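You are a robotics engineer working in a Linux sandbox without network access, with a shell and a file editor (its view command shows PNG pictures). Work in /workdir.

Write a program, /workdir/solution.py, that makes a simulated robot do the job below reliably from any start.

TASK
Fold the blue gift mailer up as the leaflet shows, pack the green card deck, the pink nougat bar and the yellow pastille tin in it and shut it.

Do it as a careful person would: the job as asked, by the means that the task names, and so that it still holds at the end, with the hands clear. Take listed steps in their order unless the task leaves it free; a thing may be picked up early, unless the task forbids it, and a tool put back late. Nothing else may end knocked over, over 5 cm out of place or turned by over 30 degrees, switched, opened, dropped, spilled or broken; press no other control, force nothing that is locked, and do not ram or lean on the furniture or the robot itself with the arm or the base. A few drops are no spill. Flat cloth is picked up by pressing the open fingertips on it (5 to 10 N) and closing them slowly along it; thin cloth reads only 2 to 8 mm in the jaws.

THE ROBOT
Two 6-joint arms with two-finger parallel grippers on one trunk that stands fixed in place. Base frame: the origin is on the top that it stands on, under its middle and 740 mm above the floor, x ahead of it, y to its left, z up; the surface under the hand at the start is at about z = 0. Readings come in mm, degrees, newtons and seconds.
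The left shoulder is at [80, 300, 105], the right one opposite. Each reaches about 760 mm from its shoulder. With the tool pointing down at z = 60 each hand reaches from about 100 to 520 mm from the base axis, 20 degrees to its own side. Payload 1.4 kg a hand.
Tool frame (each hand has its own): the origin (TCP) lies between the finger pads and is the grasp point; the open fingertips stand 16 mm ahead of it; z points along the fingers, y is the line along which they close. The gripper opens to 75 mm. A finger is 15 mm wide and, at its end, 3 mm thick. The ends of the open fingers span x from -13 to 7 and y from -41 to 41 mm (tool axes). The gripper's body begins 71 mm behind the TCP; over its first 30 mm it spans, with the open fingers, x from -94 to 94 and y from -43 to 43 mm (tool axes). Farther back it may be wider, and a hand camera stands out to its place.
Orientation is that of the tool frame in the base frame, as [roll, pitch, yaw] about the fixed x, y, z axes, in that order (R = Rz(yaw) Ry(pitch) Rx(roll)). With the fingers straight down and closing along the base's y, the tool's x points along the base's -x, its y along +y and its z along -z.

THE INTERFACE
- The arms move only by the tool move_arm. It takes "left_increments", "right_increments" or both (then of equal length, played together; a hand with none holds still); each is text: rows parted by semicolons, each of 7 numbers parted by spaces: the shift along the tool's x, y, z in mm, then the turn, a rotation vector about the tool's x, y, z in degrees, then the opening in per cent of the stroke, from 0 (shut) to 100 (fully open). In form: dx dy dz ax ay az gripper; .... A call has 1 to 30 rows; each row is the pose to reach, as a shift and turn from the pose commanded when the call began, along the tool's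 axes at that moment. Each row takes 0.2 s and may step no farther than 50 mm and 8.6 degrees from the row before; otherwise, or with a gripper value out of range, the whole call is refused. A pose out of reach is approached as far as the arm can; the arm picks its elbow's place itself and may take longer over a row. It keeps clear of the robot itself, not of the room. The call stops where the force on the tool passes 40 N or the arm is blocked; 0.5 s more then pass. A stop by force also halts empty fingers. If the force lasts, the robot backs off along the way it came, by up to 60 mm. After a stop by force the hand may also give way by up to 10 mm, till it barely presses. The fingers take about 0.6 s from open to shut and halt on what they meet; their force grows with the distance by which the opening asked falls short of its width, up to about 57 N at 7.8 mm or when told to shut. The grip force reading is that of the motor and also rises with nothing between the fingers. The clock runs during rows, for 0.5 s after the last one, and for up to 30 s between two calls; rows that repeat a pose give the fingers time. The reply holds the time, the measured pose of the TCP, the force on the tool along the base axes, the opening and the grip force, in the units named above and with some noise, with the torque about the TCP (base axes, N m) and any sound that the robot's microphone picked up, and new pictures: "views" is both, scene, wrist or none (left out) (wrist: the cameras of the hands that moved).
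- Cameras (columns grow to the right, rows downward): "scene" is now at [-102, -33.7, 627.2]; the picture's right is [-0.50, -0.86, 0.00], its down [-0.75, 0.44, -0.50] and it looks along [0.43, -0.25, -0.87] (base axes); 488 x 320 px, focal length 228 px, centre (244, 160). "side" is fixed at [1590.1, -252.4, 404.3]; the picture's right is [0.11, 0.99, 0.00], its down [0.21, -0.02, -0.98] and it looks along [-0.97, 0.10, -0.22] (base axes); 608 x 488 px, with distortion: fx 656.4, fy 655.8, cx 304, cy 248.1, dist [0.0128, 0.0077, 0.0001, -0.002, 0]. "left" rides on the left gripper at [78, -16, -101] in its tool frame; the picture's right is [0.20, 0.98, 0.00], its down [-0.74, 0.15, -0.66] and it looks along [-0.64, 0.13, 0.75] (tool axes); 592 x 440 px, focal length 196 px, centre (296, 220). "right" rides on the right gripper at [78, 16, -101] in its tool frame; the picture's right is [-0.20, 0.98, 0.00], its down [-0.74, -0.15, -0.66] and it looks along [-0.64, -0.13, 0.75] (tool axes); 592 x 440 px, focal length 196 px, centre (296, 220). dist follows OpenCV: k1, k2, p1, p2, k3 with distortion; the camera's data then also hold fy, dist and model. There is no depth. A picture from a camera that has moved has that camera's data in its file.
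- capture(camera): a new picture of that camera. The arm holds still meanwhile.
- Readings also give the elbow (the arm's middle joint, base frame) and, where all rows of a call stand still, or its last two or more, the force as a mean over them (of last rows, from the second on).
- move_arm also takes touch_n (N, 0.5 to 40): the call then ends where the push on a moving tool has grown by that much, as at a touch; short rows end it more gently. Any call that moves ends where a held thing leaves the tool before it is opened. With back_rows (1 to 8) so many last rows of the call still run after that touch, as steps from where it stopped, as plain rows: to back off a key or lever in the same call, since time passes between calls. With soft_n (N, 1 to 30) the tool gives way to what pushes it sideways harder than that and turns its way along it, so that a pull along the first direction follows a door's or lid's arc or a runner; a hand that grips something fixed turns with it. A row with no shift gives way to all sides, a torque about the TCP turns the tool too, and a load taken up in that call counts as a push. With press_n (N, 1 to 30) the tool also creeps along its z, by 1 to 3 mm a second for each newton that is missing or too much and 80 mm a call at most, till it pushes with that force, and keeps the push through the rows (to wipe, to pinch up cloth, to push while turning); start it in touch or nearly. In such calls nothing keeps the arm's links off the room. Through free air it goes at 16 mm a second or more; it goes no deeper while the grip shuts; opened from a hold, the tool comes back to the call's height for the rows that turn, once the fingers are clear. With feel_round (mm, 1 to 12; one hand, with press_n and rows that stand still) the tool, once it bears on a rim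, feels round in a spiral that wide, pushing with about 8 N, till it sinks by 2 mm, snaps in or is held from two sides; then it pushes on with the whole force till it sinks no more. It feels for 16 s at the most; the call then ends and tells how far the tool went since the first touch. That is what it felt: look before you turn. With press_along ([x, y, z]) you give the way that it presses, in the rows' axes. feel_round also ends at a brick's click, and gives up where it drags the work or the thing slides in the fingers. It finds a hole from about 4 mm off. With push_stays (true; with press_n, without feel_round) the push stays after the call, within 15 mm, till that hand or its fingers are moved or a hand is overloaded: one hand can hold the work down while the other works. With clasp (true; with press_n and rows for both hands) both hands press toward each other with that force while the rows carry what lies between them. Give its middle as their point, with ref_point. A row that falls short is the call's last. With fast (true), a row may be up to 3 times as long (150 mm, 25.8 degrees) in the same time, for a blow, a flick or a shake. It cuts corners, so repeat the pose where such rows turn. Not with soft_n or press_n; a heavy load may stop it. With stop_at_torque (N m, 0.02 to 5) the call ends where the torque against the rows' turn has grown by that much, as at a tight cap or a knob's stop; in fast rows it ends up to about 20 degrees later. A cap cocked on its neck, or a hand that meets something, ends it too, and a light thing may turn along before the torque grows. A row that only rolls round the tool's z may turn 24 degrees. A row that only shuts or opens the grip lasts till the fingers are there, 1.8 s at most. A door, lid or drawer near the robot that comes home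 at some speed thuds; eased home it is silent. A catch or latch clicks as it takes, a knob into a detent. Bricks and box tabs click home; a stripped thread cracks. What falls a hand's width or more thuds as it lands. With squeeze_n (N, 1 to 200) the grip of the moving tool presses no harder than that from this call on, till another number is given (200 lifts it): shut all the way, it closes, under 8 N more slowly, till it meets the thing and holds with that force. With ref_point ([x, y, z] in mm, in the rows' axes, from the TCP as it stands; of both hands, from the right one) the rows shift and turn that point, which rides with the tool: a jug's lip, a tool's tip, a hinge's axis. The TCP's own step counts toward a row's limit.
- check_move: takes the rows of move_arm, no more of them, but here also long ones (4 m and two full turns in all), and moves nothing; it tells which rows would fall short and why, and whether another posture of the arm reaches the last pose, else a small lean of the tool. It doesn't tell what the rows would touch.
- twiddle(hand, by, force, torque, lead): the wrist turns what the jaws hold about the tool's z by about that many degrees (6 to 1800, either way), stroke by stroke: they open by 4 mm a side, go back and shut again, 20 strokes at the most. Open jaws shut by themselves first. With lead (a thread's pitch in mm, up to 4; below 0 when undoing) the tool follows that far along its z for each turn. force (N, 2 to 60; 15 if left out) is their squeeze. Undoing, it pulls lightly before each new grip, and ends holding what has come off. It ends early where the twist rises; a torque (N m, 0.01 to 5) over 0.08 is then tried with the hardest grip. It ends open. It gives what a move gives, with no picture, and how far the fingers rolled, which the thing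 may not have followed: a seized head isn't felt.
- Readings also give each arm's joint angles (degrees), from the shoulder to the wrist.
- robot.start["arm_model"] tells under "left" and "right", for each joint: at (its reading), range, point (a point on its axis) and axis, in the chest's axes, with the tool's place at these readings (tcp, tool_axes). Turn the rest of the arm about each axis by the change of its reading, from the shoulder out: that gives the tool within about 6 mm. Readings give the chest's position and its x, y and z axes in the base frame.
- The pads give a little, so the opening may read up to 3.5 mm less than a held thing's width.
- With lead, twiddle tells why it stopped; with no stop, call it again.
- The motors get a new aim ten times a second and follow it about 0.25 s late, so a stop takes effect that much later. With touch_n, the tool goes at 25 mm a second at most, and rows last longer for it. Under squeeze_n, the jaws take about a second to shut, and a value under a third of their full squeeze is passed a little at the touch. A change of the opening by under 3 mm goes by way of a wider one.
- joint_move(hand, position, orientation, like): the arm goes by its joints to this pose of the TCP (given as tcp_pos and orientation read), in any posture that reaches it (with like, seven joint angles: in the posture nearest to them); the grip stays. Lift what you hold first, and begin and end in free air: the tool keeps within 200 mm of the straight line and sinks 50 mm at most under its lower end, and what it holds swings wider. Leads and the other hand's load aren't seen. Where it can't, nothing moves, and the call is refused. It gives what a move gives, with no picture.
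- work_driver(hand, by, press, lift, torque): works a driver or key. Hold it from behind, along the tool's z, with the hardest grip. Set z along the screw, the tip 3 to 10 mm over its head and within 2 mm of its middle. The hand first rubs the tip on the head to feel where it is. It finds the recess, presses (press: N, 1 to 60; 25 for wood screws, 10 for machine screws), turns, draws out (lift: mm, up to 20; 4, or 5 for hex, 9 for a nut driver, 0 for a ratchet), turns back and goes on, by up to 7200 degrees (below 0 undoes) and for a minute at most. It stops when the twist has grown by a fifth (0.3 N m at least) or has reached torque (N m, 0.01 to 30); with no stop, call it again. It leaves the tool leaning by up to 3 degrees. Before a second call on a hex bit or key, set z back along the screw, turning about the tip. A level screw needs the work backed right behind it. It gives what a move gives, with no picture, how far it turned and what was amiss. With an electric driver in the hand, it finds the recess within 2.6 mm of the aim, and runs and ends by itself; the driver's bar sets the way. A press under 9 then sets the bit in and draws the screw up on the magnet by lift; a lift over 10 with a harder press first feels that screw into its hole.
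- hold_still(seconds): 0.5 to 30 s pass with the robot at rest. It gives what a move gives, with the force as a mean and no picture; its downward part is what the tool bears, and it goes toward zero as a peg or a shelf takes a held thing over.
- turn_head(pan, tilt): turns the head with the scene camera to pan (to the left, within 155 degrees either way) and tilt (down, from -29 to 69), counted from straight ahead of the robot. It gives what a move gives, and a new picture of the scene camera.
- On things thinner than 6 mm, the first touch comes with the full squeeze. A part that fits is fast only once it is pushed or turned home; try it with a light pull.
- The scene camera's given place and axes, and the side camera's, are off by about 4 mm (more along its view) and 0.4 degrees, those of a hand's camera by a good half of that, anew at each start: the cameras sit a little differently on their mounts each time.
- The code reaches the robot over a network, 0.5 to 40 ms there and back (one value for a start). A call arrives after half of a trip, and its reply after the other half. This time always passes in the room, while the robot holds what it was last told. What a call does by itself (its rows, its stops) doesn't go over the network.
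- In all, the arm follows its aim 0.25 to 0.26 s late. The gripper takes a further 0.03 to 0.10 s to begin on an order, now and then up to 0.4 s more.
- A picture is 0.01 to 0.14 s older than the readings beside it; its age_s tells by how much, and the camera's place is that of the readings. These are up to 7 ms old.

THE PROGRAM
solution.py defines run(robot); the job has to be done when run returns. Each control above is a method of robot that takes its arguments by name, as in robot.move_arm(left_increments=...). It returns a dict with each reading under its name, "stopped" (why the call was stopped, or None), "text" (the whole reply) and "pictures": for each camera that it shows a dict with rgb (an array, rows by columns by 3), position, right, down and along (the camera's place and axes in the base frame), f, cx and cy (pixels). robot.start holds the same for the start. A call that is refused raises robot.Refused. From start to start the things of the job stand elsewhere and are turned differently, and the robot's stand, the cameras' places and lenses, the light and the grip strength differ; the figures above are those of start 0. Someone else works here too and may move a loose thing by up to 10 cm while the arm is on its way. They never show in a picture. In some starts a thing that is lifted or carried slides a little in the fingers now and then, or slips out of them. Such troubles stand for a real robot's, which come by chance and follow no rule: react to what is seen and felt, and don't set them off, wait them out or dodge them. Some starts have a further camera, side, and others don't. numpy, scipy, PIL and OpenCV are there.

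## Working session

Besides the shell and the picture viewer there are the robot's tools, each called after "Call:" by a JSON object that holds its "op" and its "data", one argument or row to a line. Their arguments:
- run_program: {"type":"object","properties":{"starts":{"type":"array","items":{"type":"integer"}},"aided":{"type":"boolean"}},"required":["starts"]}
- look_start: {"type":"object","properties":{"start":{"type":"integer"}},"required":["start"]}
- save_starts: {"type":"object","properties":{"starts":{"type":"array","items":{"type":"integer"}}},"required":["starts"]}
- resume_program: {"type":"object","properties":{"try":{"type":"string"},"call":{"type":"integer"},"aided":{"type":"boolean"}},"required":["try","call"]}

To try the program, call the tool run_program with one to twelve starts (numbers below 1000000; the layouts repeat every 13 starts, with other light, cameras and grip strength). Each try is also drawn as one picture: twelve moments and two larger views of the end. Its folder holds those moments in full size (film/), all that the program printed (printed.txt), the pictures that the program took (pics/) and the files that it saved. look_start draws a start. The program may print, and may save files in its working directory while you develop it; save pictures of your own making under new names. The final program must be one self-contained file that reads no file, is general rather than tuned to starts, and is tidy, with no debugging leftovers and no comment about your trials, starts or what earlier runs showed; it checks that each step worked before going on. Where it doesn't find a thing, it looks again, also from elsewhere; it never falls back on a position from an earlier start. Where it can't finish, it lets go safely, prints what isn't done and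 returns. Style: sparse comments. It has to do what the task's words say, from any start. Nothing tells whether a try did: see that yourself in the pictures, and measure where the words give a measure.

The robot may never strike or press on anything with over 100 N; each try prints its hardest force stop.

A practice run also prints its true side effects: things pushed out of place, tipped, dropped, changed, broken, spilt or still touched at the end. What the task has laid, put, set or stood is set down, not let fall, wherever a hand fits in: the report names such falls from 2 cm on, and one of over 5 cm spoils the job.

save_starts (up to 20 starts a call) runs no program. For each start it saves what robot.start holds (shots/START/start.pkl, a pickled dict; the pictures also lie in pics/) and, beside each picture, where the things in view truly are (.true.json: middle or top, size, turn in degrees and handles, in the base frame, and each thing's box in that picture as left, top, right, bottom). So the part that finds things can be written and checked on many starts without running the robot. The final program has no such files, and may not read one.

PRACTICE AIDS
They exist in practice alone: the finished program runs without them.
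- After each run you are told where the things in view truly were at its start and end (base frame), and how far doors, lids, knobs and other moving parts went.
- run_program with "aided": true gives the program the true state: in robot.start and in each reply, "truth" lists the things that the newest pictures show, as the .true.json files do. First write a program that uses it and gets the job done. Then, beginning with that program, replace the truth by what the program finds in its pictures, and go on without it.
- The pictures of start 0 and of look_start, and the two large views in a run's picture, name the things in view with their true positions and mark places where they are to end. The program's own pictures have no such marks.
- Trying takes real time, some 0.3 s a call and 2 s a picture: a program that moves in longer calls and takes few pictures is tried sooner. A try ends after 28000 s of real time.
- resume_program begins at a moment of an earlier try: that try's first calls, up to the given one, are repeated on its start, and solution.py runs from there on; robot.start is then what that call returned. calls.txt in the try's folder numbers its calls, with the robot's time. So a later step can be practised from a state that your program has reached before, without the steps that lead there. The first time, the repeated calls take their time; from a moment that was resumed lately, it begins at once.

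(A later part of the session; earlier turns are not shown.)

```bash
cd /workdir && cp -r src tmp/src_1030 && ./mk 0 99 tries=3 moves=1 && (nohup ./batch "0 99 tries=2" 5 7 0 1 2 3 6 8 9 10 11 12 >/dev/null 2>&1 &) ; cat src/c_rig.py
```

```text
# ---------------------------------------------------------------- moving

# A goal is a pose, reached on a straight line, or six joint angles, or None to stay.
Step = namedtuple("Step", "goal opening speed wait", defaults=(None, None, 100, 0))
ROW = 0.2
STIFFNESS = 1000 * np.array([300, 400, 440, 17, 14, 12])
REST = np.array([-25.0, -20, 112, 72, 90, 0])


def tool(tip, azimuth, lean=0.0, spin=0.0):
    """A hand whose fingers lean from straight down towards the azimuth. With no spin its camera is on top."""
    return shift(*tip) @ turn(azimuth * Z) @ turn(-lean * Y) @ turn(180 * X) @ turn(spin * Z)


def mirrored(hand, pose):
    """The left hand's counterpart of a right hand's pose in the mailer's frame."""
    return pose if hand == "right" else np.diag([-1, 1, 1, 1]) @ pose @ np.diag([1, -1, 1, 1])


FINGER_BALLS = np.array([[0, 1, -4, 4], [-4, 2, -16, 8], [-3, 3, -31, 8], [-20, 3, -31, 8], [-5, 6, -49, 11],
                         [-22, 6, -49, 11], [-39, 6, -51, 11], [-7, 10, -69, 14], [-32, 10, -69, 14],
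                         [-57, 10, -70, 14], [-81, 10, -79, 14]], float)
PALM_BALLS = np.array([[x, y, -95, 20] for x in (-79, -56, -32, -9) for y in (-26, 0, 26)]
                      + [[-45, 0, z, 35] for z in (-130, -158, -186)] + [[20, 0, -132, 15], [45, 0, -132, 15]], float)


def arm_balls(hand, q, tip, opening):
    """Spheres that fill a hand and its arm; those of the fingers come first."""
    finger = FINGER_BALLS + [0, opening / 2, 0, 0]
    balls = np.vstack([finger, finger * [1, -1, 1, 1], PALM_BALLS, [83, 16 * SIGN[hand], -127, 28]])
    chain = links(hand, q)
    arm = [apply(chain[3], [(0, 0, -WRIST), (20, 0, -35), (48, 0, 0)]),
           apply(chain[1], [(-60, 0, z) for z in range(0, 250, 50)]),
           apply(chain[0], [(0, 0, z) for z in range(0, 270, 53)])]
    return np.vstack([np.c_[apply(tip, balls[:, :3]), balls[:, 3]], np.c_[np.vstack(arm), np.full(14, 38)]])


def slab(pose, corners):
    low, high = corners.min(0), corners.max(0)
    return pose @ shift(*(low + high) / 2), (high - low) / 2


def strips(name):
    """Slabs that together cover a panel; a wing's slanted edge takes several."""
    edge = SAMPLES[OWNERS == list(PANELS).index(name)]
    bounds = np.linspace(edge[:, 0].min(), edge[:, 0].max(), 6 if "wing" in name else 2)
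    return [slab(np.eye(4), edge[(edge[:, 0] > a - 2) & (edge[:, 0] < b + 2)]) for a, b in zip(bounds, bounds[1:])]


STRIPS = [(name, *strip) for name in PANELS for strip in strips(name)]
FEET = np.array([[0, 0, 0], *[shoulder(hand) * [1, 1, 0] for hand in HANDS]])
BODY = [slab(shift(30) @ turn(-19.5 * Y), cuboid((-15, 15), (-15, 15), (0, 640))),
        slab(np.eye(4), cuboid((-42, 42), (-42, 42), (0, 50))),
        *[slab(shift(*foot), cuboid((-42, 42), (-42, 42), (0, 140))) for foot in FEET[1:]]]


class Rig:
    """The robot with what it believes about itself and the things round it."""

    def __init__(self, robot):
        self.robot, self.reply, self.belief = robot, dict(robot.start), Belief()
        self.asked = {hand: self.joints(hand) for hand in HANDS}
        self.openings = {hand: self.width(hand) for hand in HANDS}
        self.adrift = set(HANDS)
        self.fixtures = list(BODY)
        self.items, self.loads, self.grasps, self.packed = {}, {}, {}, []
        self.table, self.work_areas, self.clicks = None, [], 0
        self.random = np.random.default_rng(0)

    def joints(self, hand):
        return np.delete(self.reply[hand + "_joint angles"], 2)

    def width(self, hand):
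        return self.reply[hand + "_opening"]

    def force(self, hand):
        return np.array(self.reply[hand + "_contact_force"])

    def pose(self, hand):
        return self.belief.hand(hand, self.joints(hand))

    def goal(self, hand):
        return self.belief.hand(hand, self.asked[hand])

    def call(self, control, **arguments):
        """Uses one of the robot's controls and returns the views that come with the reply."""
        reply = getattr(self.robot, control)(**arguments)
        self.reply = {**{key: self.reply[key] for key in self.robot.start}, **reply}
        self.clicks += str(reply.get("heard")).count("click")
        state = [{hand: read(hand) for hand in HANDS} for read in (self.joints, self.width)]
        return [self.belief.mount(View(name, picture, *state, self.loads))
                for name, picture in (reply.get("pictures") or {}).items() if name in PART]

    def look(self, *cameras):
        return [view for camera in cameras for view in self.call("capture", camera=camera)]

    def rows(self, plans):
        """Joint angles and openings, row by row; the hands take their n-th steps together."""
        rows = {hand: [(self.asked[hand], self.openings[hand])] for hand in plans}
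        for steps in itertools.zip_longest(*plans.values(), fillvalue=Step()):
            courses, count = [], 1
            for hand, step in zip(plans, steps):
                course = self.course(hand, rows[hand][-1][0], step.goal)
                marks = [links(hand, course(share))[4] for share in np.linspace(0, 1, 7)]
                for a, b in zip(marks, marks[1:]):
                    way = max(norm((b - a)[:3, 3]), min(5.8, step.speed / 20) * norm(turn_of(inv(a) @ b)))
                    count = max(count, int(np.ceil(6 * way / (step.speed * ROW))))
                courses.append(course)
            for hand, step, course in zip(plans, steps, courses):
                opening = rows[hand][-1][1]
                change = 0 if step.opening is None else step.opening - opening
                levels = max(1, abs(change) // 3.2)
                rows[hand] += [(course(i / count), opening + change * np.ceil(levels * i / count) / levels)
                               for i in range(1, count + 1)]
                rows[hand] += rows[hand][-1:] * round(max(s.wait for s in steps) / ROW)
        return rows

    def reach(self, hand, goal):
        """Joint angles for a goal. Where the arm would be cramped, the hand leans a little about its tip."""
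        def slacks(lean):
            q, margin = solve(hand, asked @ turn(lean))
            return np.array([2 * margin - 2, body_gap(hand, q), min(99, self.wrist_gap(hand, q) - 4)])

        if goal.ndim == 1:
            return goal
        asked, lean = self.belief.reading(hand, goal), np.zeros(3)
        for _ in range(8):
            if (now := slacks(lean)).min() > -0.2:
                break
            slopes = np.array([slacks(lean + 0.1 * axis) - now for axis in (X, Y, Z)]).T[now < 0.5] / 0.1
            lean -= np.linalg.solve(slopes.T @ slopes + 0.1 * np.eye(3), slopes.T @ np.minimum(now[now < 0.5], 0))
            lean *= min(1, 9 / (norm(lean) + 1e-9))
        q, margin = solve(hand, asked @ turn(lean))
        if margin < 0:
            raise Trouble(f"the {hand} hand cannot reach its place")
        return q

    def wrist_gap(self, hand, q):
        return fixture_gap(self, apply(links(hand, q)[3], [(-55, 0, 10)])) - 48

    def course(self, hand, q, goal):
        if goal is None or goal.ndim == 1:
            return lambda share: q if goal is None else q + share * (goal - q)
        start = self.belief.hand(hand, q)
        return lambda share: self.reach(hand, blend(start, goal, share))

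    def increments(self, hand, rows):
        back, lines = inv(links(hand, self.asked[hand])[4] @ TIP_TO_TCP), []
        for q, opening in rows:
            change = back @ links(hand, q)[4] @ TIP_TO_TCP
            row = *change[:3, 3], *turn_of(change), np.clip(100 * opening / STROKE, 0, 100)
            lines.append(" ".join(f"{value:.3f}" for value in row))
        return "; ".join(lines)

    def move(self, plans, **options):
        """Plays lists of steps by hand. A row that falls short in clear space is asked again with a slight lean."""
        rows, spare = self.rows(plans), 5
        while (count := min(31, *map(len, rows.values())) - 1) > 0:
            texts = {hand + "_increments": self.increments(hand, rows[hand][1:count + 1]) for hand in plans}
            for hand in plans:
                self.asked[hand], self.openings[hand] = rows[hand][count]
            self.call("move_arm", **texts, **options)
            short = {key.split()[0]: int(re.search(r"\d+", text)[0])
                     for key, text in self.reply.items() if "out of reach" in key}
            for hand in plans:
                rows[hand] = rows[hand][min([count, *short.values()]):]
                self.asked[hand], self.openings[hand] = rows[hand][0]
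            for hand in HANDS if self.reply["stopped"] else short:
                self.asked[hand] = self.joints(hand) - self.give(
                    hand, self.joints(hand), self.force(hand), self.reply[hand + "_wrist_torque"], TIP_TO_TCP)
                self.adrift.add(hand)
            spare -= len(short)
            if self.reply["stopped"] or spare < 0 or any(
                    self.room(hand, self.width(hand), [], floor=-99)(rows[hand][0][0]) < 5 for hand in short):
                raise Trouble(f"a move ended early: {self.reply['stopped'] or 'out of reach'}")
            for hand in plans if short else ():
                q, opening = rows[hand][0]
                leaning = q + self.random.normal(0, [0, 0, 0, 0.1, 0.1, 0.3])
                rows[hand][:1] = [(via, opening) for via in np.linspace(self.asked[hand], leaning, 3)]

    def go(self, hand, *steps, **options):
        self.move({hand: steps}, **options)

    def anchor(self, hand):
        """Makes the robot's commanded pose known again after a stop."""
        if hand in self.adrift:
            tcp = links(hand, self.asked[hand])[4] @ TIP_TO_TCP
            angles = Rotation.from_matrix(tcp[:3, :3]).as_euler("xyz", degrees=True)
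            with contextlib.suppress(self.robot.Refused):
                self.call("joint_move", hand=hand, position=tcp[:3, 3].tolist(), orientation=angles.tolist())
                self.adrift.remove(hand)

    def obstacles(self, panels=None, skip=()):
        panels = self.belief.panels() if panels is None else panels
        return (self.fixtures + [(panels[name] @ pose, half) for name, pose, half in STRIPS if name not in skip]
                + [slab(pose, item_corners(name)) for name, pose in self.items.items() if name not in skip])

    def room(self, hand, opening, obstacles=None, other_q=None, floor=0.0, berth=1.0):
        """A function that tells how clear of everything an arm is at given joint angles."""
        other = OTHER[hand]
        other_q, their_opening = (self.asked[other], self.openings[other]) if other_q is None else (other_q, 0)
        theirs = arm_balls(other, other_q, self.belief.hand(other, other_q), their_opening)
        guard = guard_balls(other, other_q, their_opening)
        slabs = [(shift(z=floor - 500), [2000, 2000, 500])] + (self.obstacles() if obstacles is None else obstacles)
        backs, halves = inv([pose for pose, _ in slabs]), np.array([half for _, half in slabs])

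        def clearance(q):
            tip = self.belief.hand(hand, q)
            balls = arm_balls(hand, q, tip, opening)[:-6]
            if hand in self.loads:
                load = cuboid((-0.4, 0, 0.4), (-0.35, 0.35), (0,)) * ITEMS[self.loads[hand]]
                balls = np.vstack([balls, np.c_[apply(tip, load), np.full(len(load), 16)]])
            local = balls[:, :3] @ backs[:, :3, :3].transpose(0, 2, 1) + backs[:, None, :3, 3]
            things = norm(np.maximum(abs(local) - halves[:, None], 0), axis=2) - balls[:, 3]
            outreach = (links(hand, np.r_[0, q[1:]])[3][:3, 3] - shoulder(hand))[0]
            return min(things.min(), balls_gap(balls, theirs) / berth, 2 * body_gap(hand, q) + 4, outreach - 50,
                       balls_gap(guard_balls(hand, q, opening), guard), self.wrist_gap(hand, q))
        return clearance

    def route(self, hand, end, clearance):
        """Joint angles to pass through on a clear way to the end."""
        start = self.asked[hand]
        needs = [(q, clearance(q) - 3) for q in (start, end)]

        def free(q):
            ways = [(need, abs(q - near).max()) for near, need in needs]
            return clearance(q) > min(14, *(max(need + way / 4, min(0, need + way)) for need, way in ways))

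        def open_way(a, b):
            shares = np.linspace(0, 1, 3 + int((abs(b - a) * [2, 2, 2, 1.3, 1, 0.7]).max() / 4))[1:-1]
            return all(free(a + share * (b - a)) for share in self.random.permutation(shares))

        if open_way(start, end):
            return [end]
        trees = [[[start]], [[end]]]
        for attempt in range(1500):
            spread = min(1.5, 0.3 + attempt / 100) * np.array([20, 18, 18, 22, 22, 25])
            via = start + self.random.uniform() * (end - start) + self.random.normal([0, -0.7, 0, 0, 0, 0]) * spread
            via = np.clip(via, np.maximum(LOW + 4, [-70, -30, 40, -90, 0, -120]), HIGH - 4)
            if not free(via):
                continue
            joined = [next((way + [via] for way in sorted(tree, key=lambda w: norm(w[-1] - via) + 30 * len(w))[:3]
                            if open_way(way[-1], via)), None) for tree in trees]
            if all(joined):
                return joined[0][1:] + joined[1][-2::-1]
            for tree, way in zip(trees, joined):
                tree += [way] if way else []
        raise Trouble(f"the {hand} hand finds no clear way")

    def travel(self, hand, goal, opening=None):
        """Goes through free air to a pose or to joint angles."""
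        end, opening = self.reach(hand, goal), self.openings[hand] if opening is None else opening
        if abs(end - self.asked[hand]).max() < 0.01 and opening == self.openings[hand]:
            return
        way = self.route(hand, end, self.room(hand, self.width(hand) if hand in self.loads else opening, berth=3))
        self.go(hand, Step(opening=opening), *[Step(q, speed=220) for q in way])
        self.anchor(hand)

    def rest(self):
        first, second = sorted(HANDS, key=lambda hand: (self.room(hand, STROKE, [])(REST) < 10, self.asked[hand][1]))
        with contextlib.suppress(Trouble):
            self.travel(first, REST)
        self.travel(second, REST)
        self.travel(first, REST)

    def ease(self, hand, poses, clearance=None):
        """The least of the joint margins and clearances at these poses."""
        least = np.inf
        for pose in poses:
            q, margin = self.belief.aim(hand, pose)
            least = min(least, 2 * margin, clearance(q) if clearance and margin > 0 else 2 * body_gap(hand, q) + 4)
            if least < -10:
                break
        return least

    def best(self, options, score, enough=10):
        """The first option that scores enough, or else the one that scores most."""
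        scored = []
        for option in options:
            scored.append((score(option), option))
            if scored[-1][0] >= enough:
                break
        if not scored:
            raise Trouble("there is no room to work")
        return max(scored, key=lambda pair: pair[0])

    @staticmethod
    def give(hand, q, force, torque=(0, 0, 0), point=np.eye(4)):
        """How far the soft joints give under a force and a torque at a point of the hand."""
        here, *nudged = [links(hand, q + d)[4] @ point for d in 0.01 * np.eye(7, 6, -1)]
        work = [np.degrees((pose - here)[:3, 3] @ force) + 1000 * turn_of(pose @ inv(here)) @ torque for pose in nudged]
        return np.degrees(work) / 0.01 / STIFFNESS

    def pushing(self, hand, pose, force):
        """The pose to ask of the soft arm so that it stays at a pose while it exerts a force."""
        q = self.belief.aim(hand, pose)[0]
        return self.belief.hand(hand, q + self.give(hand, q, force))

    def touch(self, hand, pose, level):
        """Lowers the fingertips from just above a pose onto a surface at a known level. Returns the pose on it."""
        idle, tips = self.force(hand)[2], cuboid((-5, 5), np.array([-1, 1]) * (self.width(hand) / 2 + 1.5), (0,))
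        pose = shift(z=level - apply(pose, tips)[:, 2].min()) @ pose
        for depth in range(0, 21, 3):
            self.go(hand, Step(self.pushing(hand, shift(z=-depth) @ pose, -8 * Z), speed=40))
            if self.force(hand)[2] - idle > 5 and (self.pose(hand) - self.goal(hand))[2, 3] > 2:
                break
        else:
            raise Trouble(f"the {hand} hand feels nothing under it")
        q, sunk = self.joints(hand), level - (1.8 if self.width(hand) > 5 else 0.5)
        self.belief.learn(hand, lambda e: apply(self.belief.hand(hand, q, e), tips)[:, 2].min() - sunk, 0.4)
        return pose

    def press(self, hand, pose, level, force):
        """Pushes straight down on a surface with about that force."""
        pose = self.touch(hand, pose, level)
        self.go(hand, Step(self.pushing(hand, pose, -force * Z), speed=40))
        if force > 15:
            self.go(hand, Step(self.pushing(hand, pose, self.force(hand) * [0.8, 0.8, 0] - force * Z), speed=40))
```

Call:
{"op": "run_program", "data": {
  "starts": [39,41,49,42],
  "aided": true
}}

```text
start 39: the program ran to its end; ended at 250 s after 116 calls; force stops 0; side effects: none; picture: runs/081_start39/film.png
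truly, at the start (base frame, mm): blue gift mailer middle [360.0, -104.0, 2.0], turned 152.0 degrees; green card deck middle [375.0, -514.0, 8.0], turned 117.0 degrees; blue gift mailer inside top [358.0, -108.0, 3.0], turned 152.0 degrees; pink nougat bar middle [83.0, -114.0, 8.0], turned 102.0 degrees; yellow pastille tin middle [129.0, 108.0, 8.0], turned 101.0 degrees; blue gift mailer left lid wing middle [371.0, -314.0, 2.0], turned to 0.0 degrees (shut 90.0, open 0.0); blue gift mailer left back ear middle [418.0, -237.0, 2.0], turned to 0.0 degrees (shut 90.0, open 0.0); blue gift mailer lid middle [275.0, -262.0, 2.0], turned to -0.0 degrees (shut 90.0, open 0.0); blue gift mailer back wall middle [317.0, -184.0, 2.0], turned to -0.0 degrees (shut 90.0, open 0.0); blue gift mailer left outer wall middle [475.0, -166.0, 2.0], turned to -0.0 degrees (shut 90.0, open 0.0); blue gift mailer left wall top middle [510.0, -185.0, 2.0], turned to 0.0 degrees (shut 90.0, open 0.0); blue gift mailer tuck flap middle [235.0, -337.0, 2.0], turned to -0.0 degrees (shut 90.0, open 0.0); blue gift mailer left inner wall middle [544.0, -204.0, 2.0], turned to 0.0 degrees (shut 90.0, open 0.0); blue gift mailer right lid wing middle [179.0, -210.0, 2.0], turned to 0.0 degrees (shut 90.0, open 0.0); blue gift mailer left front ear middle [503.0, -80.0, 2.0], turned to -0.0 degrees (shut 90.0, open 0.0); blue gift mailer right back ear middle [218.0, -129.0, 2.0], turned to 0.0 degrees (shut 90.0, open 0.0)
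truly, at the end (base frame, mm): blue gift mailer middle [360.0, -104.0, 2.0], turned 152.0 degrees; green card deck middle [375.0, -514.0, 8.0], turned 117.0 degrees; blue gift mailer inside top [358.0, -108.0, 3.0], turned 152.0 degrees; pink nougat bar middle [498.0, -426.0, 8.0], turned -120.0 degrees; yellow pastille tin middle [164.0, 121.0, 25.0], turned 99.0 degrees; blue gift mailer tuck flap middle [235.0, -337.0, 2.0], turned to -0.0 degrees (shut 90.0, open 0.0); blue gift mailer lid middle [275.0, -262.0, 2.0], turned to -0.0 degrees (shut 90.0, open 0.0); blue gift mailer left lid wing middle [371.0, -314.0, 2.0], turned to 0.0 degrees (shut 90.0, open 0.0); blue gift mailer right lid wing middle [179.0, -210.0, 2.0], turned to 0.0 degrees (shut 90.0, open 0.0); blue gift mailer back wall middle [317.0, -184.0, 2.0], turned to -0.0 degrees (shut 90.0, open 0.0); blue gift mailer left back ear middle [418.0, -237.0, 2.0], turned to 0.0 degrees (shut 90.0, open 0.0); blue gift mailer right back ear middle [218.0, -129.0, 2.0], turned to 0.0 degrees (shut 90.0, open 0.0); blue gift mailer left outer wall middle [475.0, -166.0, 2.0], turned to -0.0 degrees (shut 90.0, open 0.0); blue gift mailer left wall top middle [510.0, -185.0, 2.0], turned to 0.0 degrees (shut 90.0, open 0.0); blue gift mailer right outer wall middle [246.0, -43.0, 2.0], turned to -0.0 degrees (shut 90.0, open 0.0); blue gift mailer left inner wall middle [544.0, -204.0, 2.0], turned to 0.0 degrees (shut 90.0, open 0.0)
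truly, parts that move: blue gift mailer left lid wing turns from 90 (shut) to 0 (open) degrees: 0 at the start, 0 to 0 on the way, 0 at the end; blue gift mailer left back ear turns from 90 (shut) to 0 (open) degrees: 0 at the start, 0 to 0 on the way, 0 at the end; blue gift mailer lid turns from 90 (shut) to 0 (open) degrees: -0 at the start, -0 to -0 on the way, -0 at the end; blue gift mailer back wall turns from 90 (shut) to 0 (open) degrees: -0 at the start, -0 to -0 on the way, -0 at the end; blue gift mailer left outer wall turns from 90 (shut) to 0 (open) degrees: -0 at the start, -0 to -0 on the way, -0 at the end; blue gift mailer left wall top turns from 90 (shut) to 0 (open) degrees: 0 at the start, 0 to 0 on the way, 0 at the end; blue gift mailer tuck flap turns from 90 (shut) to 0 (open) degrees: -0 at the start, -0 to -0 on the way, -0 at the end; blue gift mailer left inner wall turns from 90 (shut) to 0 (open) degrees: 0 at the start, 0 to 0 on the way, 0 at the end
failed

start 41: the program ran to its end; ended at 410 s after 200 calls; force stops 0; side effects: none; picture: runs/081_start41/film.png
truly, at the start (base frame, mm): blue gift mailer middle [138.0, 109.0, 2.0], turned -103.0 degrees; green card deck middle [327.0, 320.0, 8.0], turned 88.0 degrees; blue gift mailer inside top [142.0, 108.0, 3.0], turned -103.0 degrees; pink nougat bar middle [215.0, -153.0, 8.0], turned -93.0 degrees; yellow pastille tin middle [241.0, -318.0, 8.0], turned -44.0 degrees; mailer leaflet middle [434.0, -320.0, 133.0], turned -90.0 degrees; blue gift mailer left lid wing middle [337.0, 175.0, 2.0], turned to 0.0 degrees (shut 90.0, open 0.0); blue gift mailer left back ear middle [251.0, 200.0, 2.0], turned to 0.0 degrees (shut 90.0, open 0.0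); blue gift mailer left inner wall middle [186.0, 313.0, 2.0], turned to 0.0 degrees (shut 90.0, open 0.0); blue gift mailer left wall top middle [177.0, 275.0, 2.0], turned to 0.0 degrees (shut 90.0, open 0.0); blue gift mailer left outer wall middle [168.0, 236.0, 2.0], turned to -0.0 degrees (shut 90.0, open 0.0); blue gift mailer lid middle [313.0, 68.0, 2.0], turned to -0.0 degrees (shut 90.0, open 0.0); blue gift mailer tuck flap middle [396.0, 49.0, 2.0], turned to -0.0 degrees (shut 90.0, open 0.0); blue gift mailer right lid wing middle [287.0, -38.0, 2.0], turned to 0.0 degrees (shut 90.0, open 0.0); blue gift mailer back wall middle [226.0, 89.0, 2.0], turned to -0.0 degrees (shut 90.0, open 0.0); blue gift mailer right back ear middle [199.0, -22.0, 2.0], turned to 0.0 degrees (shut 90.0, open 0.0)
truly, at the end (base frame, mm): blue gift mailer middle [282.0, 73.0, 26.0], turned -118.0 degrees; green card deck middle [397.0, 388.0, 8.0], turned 180.0 degrees; blue gift mailer inside top [286.0, 71.0, 25.0], turned -118.0 degrees; pink nougat bar middle [215.0, -406.0, 8.0], turned 179.0 degrees; yellow pastille tin middle [246.0, -346.0, 8.0], turned -41.0 degrees; mailer leaflet middle [434.0, -320.0, 133.0], turned -90.0 degrees; blue gift mailer left inner wall middle [382.0, 257.0, 26.0], turned to 0.1 degrees (shut 90.0, open 0.0); blue gift mailer left wall top middle [363.0, 223.0, 26.0], turned to -0.1 degrees (shut 90.0, open 0.0); blue gift mailer left front ear middle [309.0, 159.0, 78.0], turned to 95.1 degrees (shut 90.0, open 0.0); blue gift mailer left outer wall middle [344.0, 188.0, 26.0], turned to 0.2 degrees (shut 90.0, open 0.0); blue gift mailer right inner wall middle [183.0, -111.0, 26.0], turned to 0.3 degrees (shut 90.0, open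 0.0); blue gift mailer front wall middle [247.0, 92.0, 84.0], turned to 77.8 degrees (shut 90.0, open 0.0); blue gift mailer right lid wing middle [363.0, -94.0, 75.0], turned to 1.2 degrees (shut 90.0, open 0.0); blue gift mailer left back ear middle [381.0, 123.0, 42.0], turned to 87.2 degrees (shut 90.0, open 0.0); oak napkin tray middle [210.0, 685.0, 18.0], turned -90.0 degrees; blue gift mailer right wall top middle [202.0, -76.0, 26.0], turned to -0.3 degrees (shut 90.0, open 0.0)
truly, parts that move: blue gift mailer left lid wing turns from 90 (shut) to 0 (open) degrees: 0 at the start, 0 to 1.5 on the way, 1.3 at the end; blue gift mailer left back ear turns from 90 (shut) to 0 (open) degrees: 0 at the start, 0 to 152.9 on the way, 87.2 at the end; blue gift mailer left inner wall turns from 90 (shut) to 0 (open) degrees: 0 at the start, 0 to 0.2 on the way, 0.1 at the end; blue gift mailer left wall top turns from 90 (shut) to 0 (open) degrees: 0 at the start, -0.2 to 0 on the way, -0.1 at the end; blue gift mailer left outer wall turns from 90 (shut) to 0 (open) degrees: -0 at the start, -0 to 0.6 on the way, 0.2 at the end; blue gift mailer lid turns from 90 (shut) to 0 (open) degrees: -0 at the start, -0 to 8.8 on the way, 0.3 at the end; blue gift mailer tuck flap turns from 90 (shut) to 0 (open) degrees: -0 at the start, -0 to 2.9 on the way, 1.2 at the end; blue gift mailer right lid wing turns from 90 (shut) to 0 (open) degrees: 0 at the start, 0 to 1.2 on the way, 1.2 at the end
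failed

start 49: the program ran to its end; ended at 919 s after 443 calls; force stops 3, the hardest at 48 N; side effects: none; picture: runs/081_start49/film.png
truly, at the start (base frame, mm): blue gift mailer middle [131.0, 122.0, 2.0], turned -79.0 degrees; green card deck middle [292.0, 404.0, 8.0], turned -122.0 degrees; blue gift mailer inside top [135.0, 123.0, 3.0], turned -79.0 degrees; pink nougat bar middle [246.0, -290.0, 8.0], turned 50.0 degrees; yellow pastille tin middle [66.0, -162.0, 8.0], turned -97.0 degrees; mailer leaflet middle [432.0, -257.0, 133.0], turned -88.0 degrees; blue gift mailer left lid wing middle [286.0, 263.0, 2.0], turned to 0.0 degrees (shut 90.0, open 0.0); blue gift mailer tuck flap middle [390.0, 172.0, 2.0], turned to -0.0 degrees (shut 90.0, open 0.0); blue gift mailer lid middle [307.0, 156.0, 2.0], turned to -0.0 degrees (shut 90.0, open 0.0); blue gift mailer left back ear middle [197.0, 251.0, 2.0], turned to 0.0 degrees (shut 90.0, open 0.0); blue gift mailer back wall middle [220.0, 139.0, 2.0], turned to -0.0 degrees (shut 90.0, open 0.0); blue gift mailer right inner wall middle [170.0, -83.0, 2.0], turned to 0.0 degrees (shut 90.0, open 0.0); blue gift mailer right lid wing middle [327.0, 48.0, 2.0], turned to 0.0 degrees (shut 90.0, open 0.0); blue gift mailer right wall top middle [163.0, -45.0, 2.0], turned to 0.0 degrees (shut 90.0, open 0.0); blue gift mailer left outer wall middle [106.0, 250.0, 2.0], turned to -0.0 degrees (shut 90.0, open 0.0); blue gift mailer left wall top middle [99.0, 289.0, 2.0], turned to 0.0 degrees (shut 90.0, open 0.0)
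truly, at the end (base frame, mm): blue gift mailer middle [269.0, -3.0, 2.0], turned -91.0 degrees; green card deck middle [273.0, -2.0, 11.0], turned 89.0 degrees; blue gift mailer inside top [273.0, -4.0, 3.0], turned -91.0 degrees; pink nougat bar middle [271.0, -1.0, 27.0], turned 88.0 degrees; yellow pastille tin middle [273.0, -8.0, 43.0], turned -93.0 degrees; mailer leaflet middle [433.0, -283.0, 133.0], turned -87.0 degrees; blue gift mailer right wall top middle [267.0, -94.0, 75.0], turned to 83.5 degrees (shut 90.0, open 0.0); blue gift mailer left wall top middle [271.0, 87.0, 75.0], turned to 87.9 degrees (shut 90.0, open 0.0); blue gift mailer right outer wall middle [267.0, -97.0, 38.0], turned to 89.7 degrees (shut 90.0, open 0.0); blue gift mailer left outer wall middle [271.0, 90.0, 38.0], turned to 89.6 degrees (shut 90.0, open 0.0); blue gift mailer left front ear middle [237.0, 87.0, 39.0], turned to 89.4 degrees (shut 90.0, open 0.0); blue gift mailer right front ear middle [233.0, -93.0, 39.0], turned to 89.5 degrees (shut 90.0, open 0.0); blue gift mailer right inner wall middle [267.0, -90.0, 39.0], turned to 95.9 degrees (shut 90.0, open 0.0); blue gift mailer right lid wing middle [267.0, -86.0, 48.0], turned to 89.2 degrees (shut 90.0, open 0.0); blue gift mailer right back ear middle [296.0, -94.0, 36.0], turned to 89.5 degrees (shut 90.0, open 0.0); blue gift mailer left inner wall middle [271.0, 83.0, 39.0], turned to 91.5 degrees (shut 90.0, open 0.0)
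truly, parts that move: blue gift mailer left lid wing turns from 90 (shut) to 0 (open) degrees: 0 at the start, -1.2 to 93.6 on the way, 89.1 at the end; blue gift mailer tuck flap turns from 90 (shut) to 0 (open) degrees: -0 at the start, -0 to 112.2 on the way, 90.8 at the end; blue gift mailer lid turns from 90 (shut) to 0 (open) degrees: -0 at the start, -1.7 to 88.2 on the way, 88.2 at the end; blue gift mailer left back ear turns from 90 (shut) to 0 (open) degrees: 0 at the start, -0.2 to 151.4 on the way, 89.5 at the end; blue gift mailer back wall turns from 90 (shut) to 0 (open) degrees: -0 at the start, -0 to 134.3 on the way, 91.1 at the end; blue gift mailer right inner wall turns from 90 (shut) to 0 (open) degrees: 0 at the start, 0 to 110.9 on the way, 95.9 at the end; blue gift mailer right lid wing turns from 90 (shut) to 0 (open) degrees: 0 at the start, -3.6 to 122 on the way, 89.2 at the end; blue gift mailer right wall top turns from 90 (shut) to 0 (open) degrees: 0 at the start, -0.3 to 85.2 on the way, 83.5 at the end

start 42: the program ran to its end; ended at 556 s after 266 calls; force stops 0; side effects: none; picture: runs/081_start42/film.png
truly, at the start (base frame, mm): blue gift mailer middle [184.0, 52.0, 2.0], turned -112.0 degrees; green card deck middle [422.0, 190.0, 8.0], turned 55.0 degrees; blue gift mailer inside top [188.0, 50.0, 3.0], turned -112.0 degrees; pink nougat bar middle [229.0, -412.0, 8.0], turned 85.0 degrees; yellow pastille tin middle [254.0, -214.0, 8.0], turned 125.0 degrees; mailer leaflet middle [428.0, -342.0, 133.0], turned -94.0 degrees; blue gift mailer left inner wall middle [262.0, 246.0, 2.0], turned to 0.0 degrees (shut 90.0, open 0.0); blue gift mailer left wall top middle [248.0, 209.0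, 2.0], turned to 0.0 degrees (shut 90.0, open 0.0); blue gift mailer right lid wing middle [309.0, -116.0, 2.0], turned to 0.0 degrees (shut 90.0, open 0.0); blue gift mailer left back ear middle [309.0, 124.0, 2.0], turned to 0.0 degrees (shut 90.0, open 0.0); blue gift mailer left outer wall middle [233.0, 172.0, 2.0], turned to -0.0 degrees (shut 90.0, open 0.0); blue gift mailer left lid wing middle [391.0, 86.0, 2.0], turned to 0.0 degrees (shut 90.0, open 0.0); blue gift mailer right back ear middle [224.0, -87.0, 2.0], turned to 0.0 degrees (shut 90.0, open 0.0); blue gift mailer right inner wall middle [106.0, -142.0, 2.0], turned to 0.0 degrees (shut 90.0, open 0.0); blue gift mailer right wall top middle [121.0, -106.0, 2.0], turned to 0.0 degrees (shut 90.0, open 0.0); blue gift mailer left front ear middle [144.0, 191.0, 2.0], turned to -0.0 degrees (shut 90.0, open 0.0)
truly, at the end (base frame, mm): blue gift mailer middle [218.0, 243.0, 43.0], turned -98.0 degrees; green card deck middle [427.0, 366.0, 8.0], turned 120.0 degrees; blue gift mailer inside top [222.0, 242.0, 41.0], turned -98.0 degrees; pink nougat bar middle [229.0, -412.0, 8.0], turned 85.0 degrees; yellow pastille tin middle [136.0, -488.0, 8.0], turned -150.0 degrees; blue gift mailer left front ear middle [233.0, 336.0, 105.0], turned to 78.4 degrees (shut 90.0, open 0.0); blue gift mailer left outer wall middle [236.0, 372.0, 44.0], turned to 0.3 degrees (shut 90.0, open 0.0); blue gift mailer left wall top middle [241.0, 411.0, 44.0], turned to 0.9 degrees (shut 90.0, open 0.0); blue gift mailer left inner wall middle [247.0, 450.0, 45.0], turned to 1.0 degrees (shut 90.0, open 0.0); blue gift mailer front wall middle [200.0, 245.0, 116.0], turned to 68.0 degrees (shut 90.0, open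 0.0); blue gift mailer left back ear middle [296.0, 323.0, 30.0], turned to 90.4 degrees (shut 90.0, open 0.0); mailer leaflet middle [429.0, -342.0, 133.0], turned -94.0 degrees; blue gift mailer left lid wing middle [390.0, 330.0, 17.0], turned to 1.4 degrees (shut 90.0, open 0.0); blue gift mailer back wall middle [289.0, 234.0, 6.0], turned to 56.4 degrees (shut 90.0, open 0.0); blue gift mailer right front ear middle [209.0, 153.0, 104.0], turned to 90.7 degrees (shut 90.0, open 0.0); blue gift mailer lid middle [376.0, 222.0, 16.0], turned to -0.5 degrees (shut 90.0, open 0.0)
truly, parts that move: blue gift mailer left inner wall turns from 90 (shut) to 0 (open) degrees: 0 at the start, 0 to 1 on the way, 1 at the end; blue gift mailer left wall top turns from 90 (shut) to 0 (open) degrees: 0 at the start, -0.2 to 0.9 on the way, 0.9 at the end; blue gift mailer right lid wing turns from 90 (shut) to 0 (open) degrees: 0 at the start, 0 to 0.9 on the way, 0.9 at the end; blue gift mailer left back ear turns from 90 (shut) to 0 (open) degrees: 0 at the start, 0 to 158.5 on the way, 90.4 at the end; blue gift mailer left outer wall turns from 90 (shut) to 0 (open) degrees: -0 at the start, -0 to 13.2 on the way, 0.3 at the end; blue gift mailer left lid wing turns from 90 (shut) to 0 (open) degrees: 0 at the start, -0.3 to 1.4 on the way, 1.4 at the end; blue gift mailer right back ear turns from 90 (shut) to 0 (open) degrees: 0 at the start, 0 to 159.2 on the way, 90.3 at the end; blue gift mailer right inner wall turns from 90 (shut) to 0 (open) degrees: 0 at the start, -7.4 to 3.2 on the way, 0.9 at the end
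failed
```

```bash
cd /workdir && N=8 ./sum runs/081_* ; ./br runs/081_*; ./sum 5 7 0 1 2 3 6 8 9 10 11 12
```

```text
runs/081_start39: 0 call 26 t58 cpu11 FAILED Trouble('the yellow pastille tin is not in sight')
   RETRY [raise_front:1461, clear_area:1245, pick:1142, seek:1119] the yellow pastille tin is not in sight
   RETRY [raise_front:1461, clear_area:1242, seek:1119] the yellow pastille tin is not in sight
   RETRY [raise_front:1461, clear_area:1242, seek:1119] the yellow pastille tin is not in sight
runs/081_start41: 4 call 163 t343 cpu3 FAILED Trouble('the mailer is not as it should be')
   RETRY [fold_ears:1756, fold_ear:1742, bring:1593] out of reach
   RETRY [recover:2244, check:1070] the mailer is not as it should be
   RETRY [recover:2244, check:1070] the mailer is not as it should be
   RETRY [recover:2244, check:1070] the mailer is not as it should be
runs/081_start42: 5 call 196 t417 cpu24 FAILED Trouble('the mailer is not as it should be')
   RETRY [fold_side:1962, roll_side:1891, bear_evenly:1793] the left hand slipped off the ears
   RETRY [recover:2244, check:1070] the mailer is not as it should be
   RETRY [recover:2244, check:1070] the mailer is not as it should be
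   RETRY [recover:2244, check:1070] the mailer is not as it should be
runs/081_start49: 16 call 443 t919 cpu0 ALL DONE
   RETRY [pack:2017, travel:931] stopped in row 2 (right hand): the held thing left the tool; the commanded pose is now the measured one
runs/081_start39:|1 e32 e19 e32 e19 e32 e19 
runs/081_start41:|1 e19 e19 |2 e19 r(216,26,-78) |4 e20 r(227,-56,-84) e17 r(230,-40,-89) |5 e16 l(284,209,-75)  !! 168 left row 6 (row 6: meet the robot's body; short by 13 mm and 1 degrees)  !! 169 left row 1 (row 1: meet the robot's body; short by 4 mm and 1 degrees)  !! 170 left row 2 (row 2: meet the robot's body; short by 5 mm and 0 degrees)  !! 171 left row 2 (row 2: meet the robot's body; short by 4 mm and 0 degrees)  !! 172 left row 1 (row 1: meet the robot's body; short by 3 mm and 0 degrees)  !! 173 left row 2 (row 2: me
runs/081_start42:|1 e19 e18  !! 36 stopp stopped in row 4 (right hand): the held thing left the tool; the commanded pose is now the measured one |2 e18 r(219,25,-81) |4 e19 r(229,-54,-84) e21 r(228,-40,-87) |5 e12 l(203,74,-102) e20 l(227,39,-93) |6 e25 r(223,72,-75) e13 r(259,79,-93) 
runs/081_start49:|1 e18 e18 |2 e18 r(221,79,-76) |3 e14 r(238,64,-93) |4 e16 r(228,-57,-84) e17 r(225,-40,-87) |5 e6 l(211,67,-102) e19 l(230,42,-92) |6 e26 r(247,75,-108) e15 r(252,34,-89) |7 e34 l(251,-29,-94) e19 r(253,-27,-96)  !! 317 stopp stopped in row 9 (left hand): the force on the tool passed its limit at 47 N (the readings are from after the stop); the commanded pose is now the measured one  !! 321 stopp stopped in row 9 (left hand): the force on the tool passed its limit at 48 N (the readings are from after the stop); t
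5: 16 call 436 t745 cpu2 ALL DONE
7: 16 call 420 t733 cpu2 ALL DONE
0: 16 call 439 t744 cpu1 ALL DONE
   RETRY [fold_side:294, lock_side:267] out of reach
1: 16 call 421 t711 cpu1 ALL DONE
2: 16 call 409 t693 cpu3 ALL DONE
3: 16 call 414 t698 cpu1 ALL DONE
6: 16 call 405 t699 cpu1 ALL DONE
8: 16 call 417 t721 cpu1 ALL DONE
9: 16 call 395 t668 cpu3 ALL DONE
10: 16 call 414 t699 cpu1 ALL DONE
11: 16 call 428 t726 cpu1 ALL DONE
12: 16 call 432 t720 cpu1 ALL DONE
```

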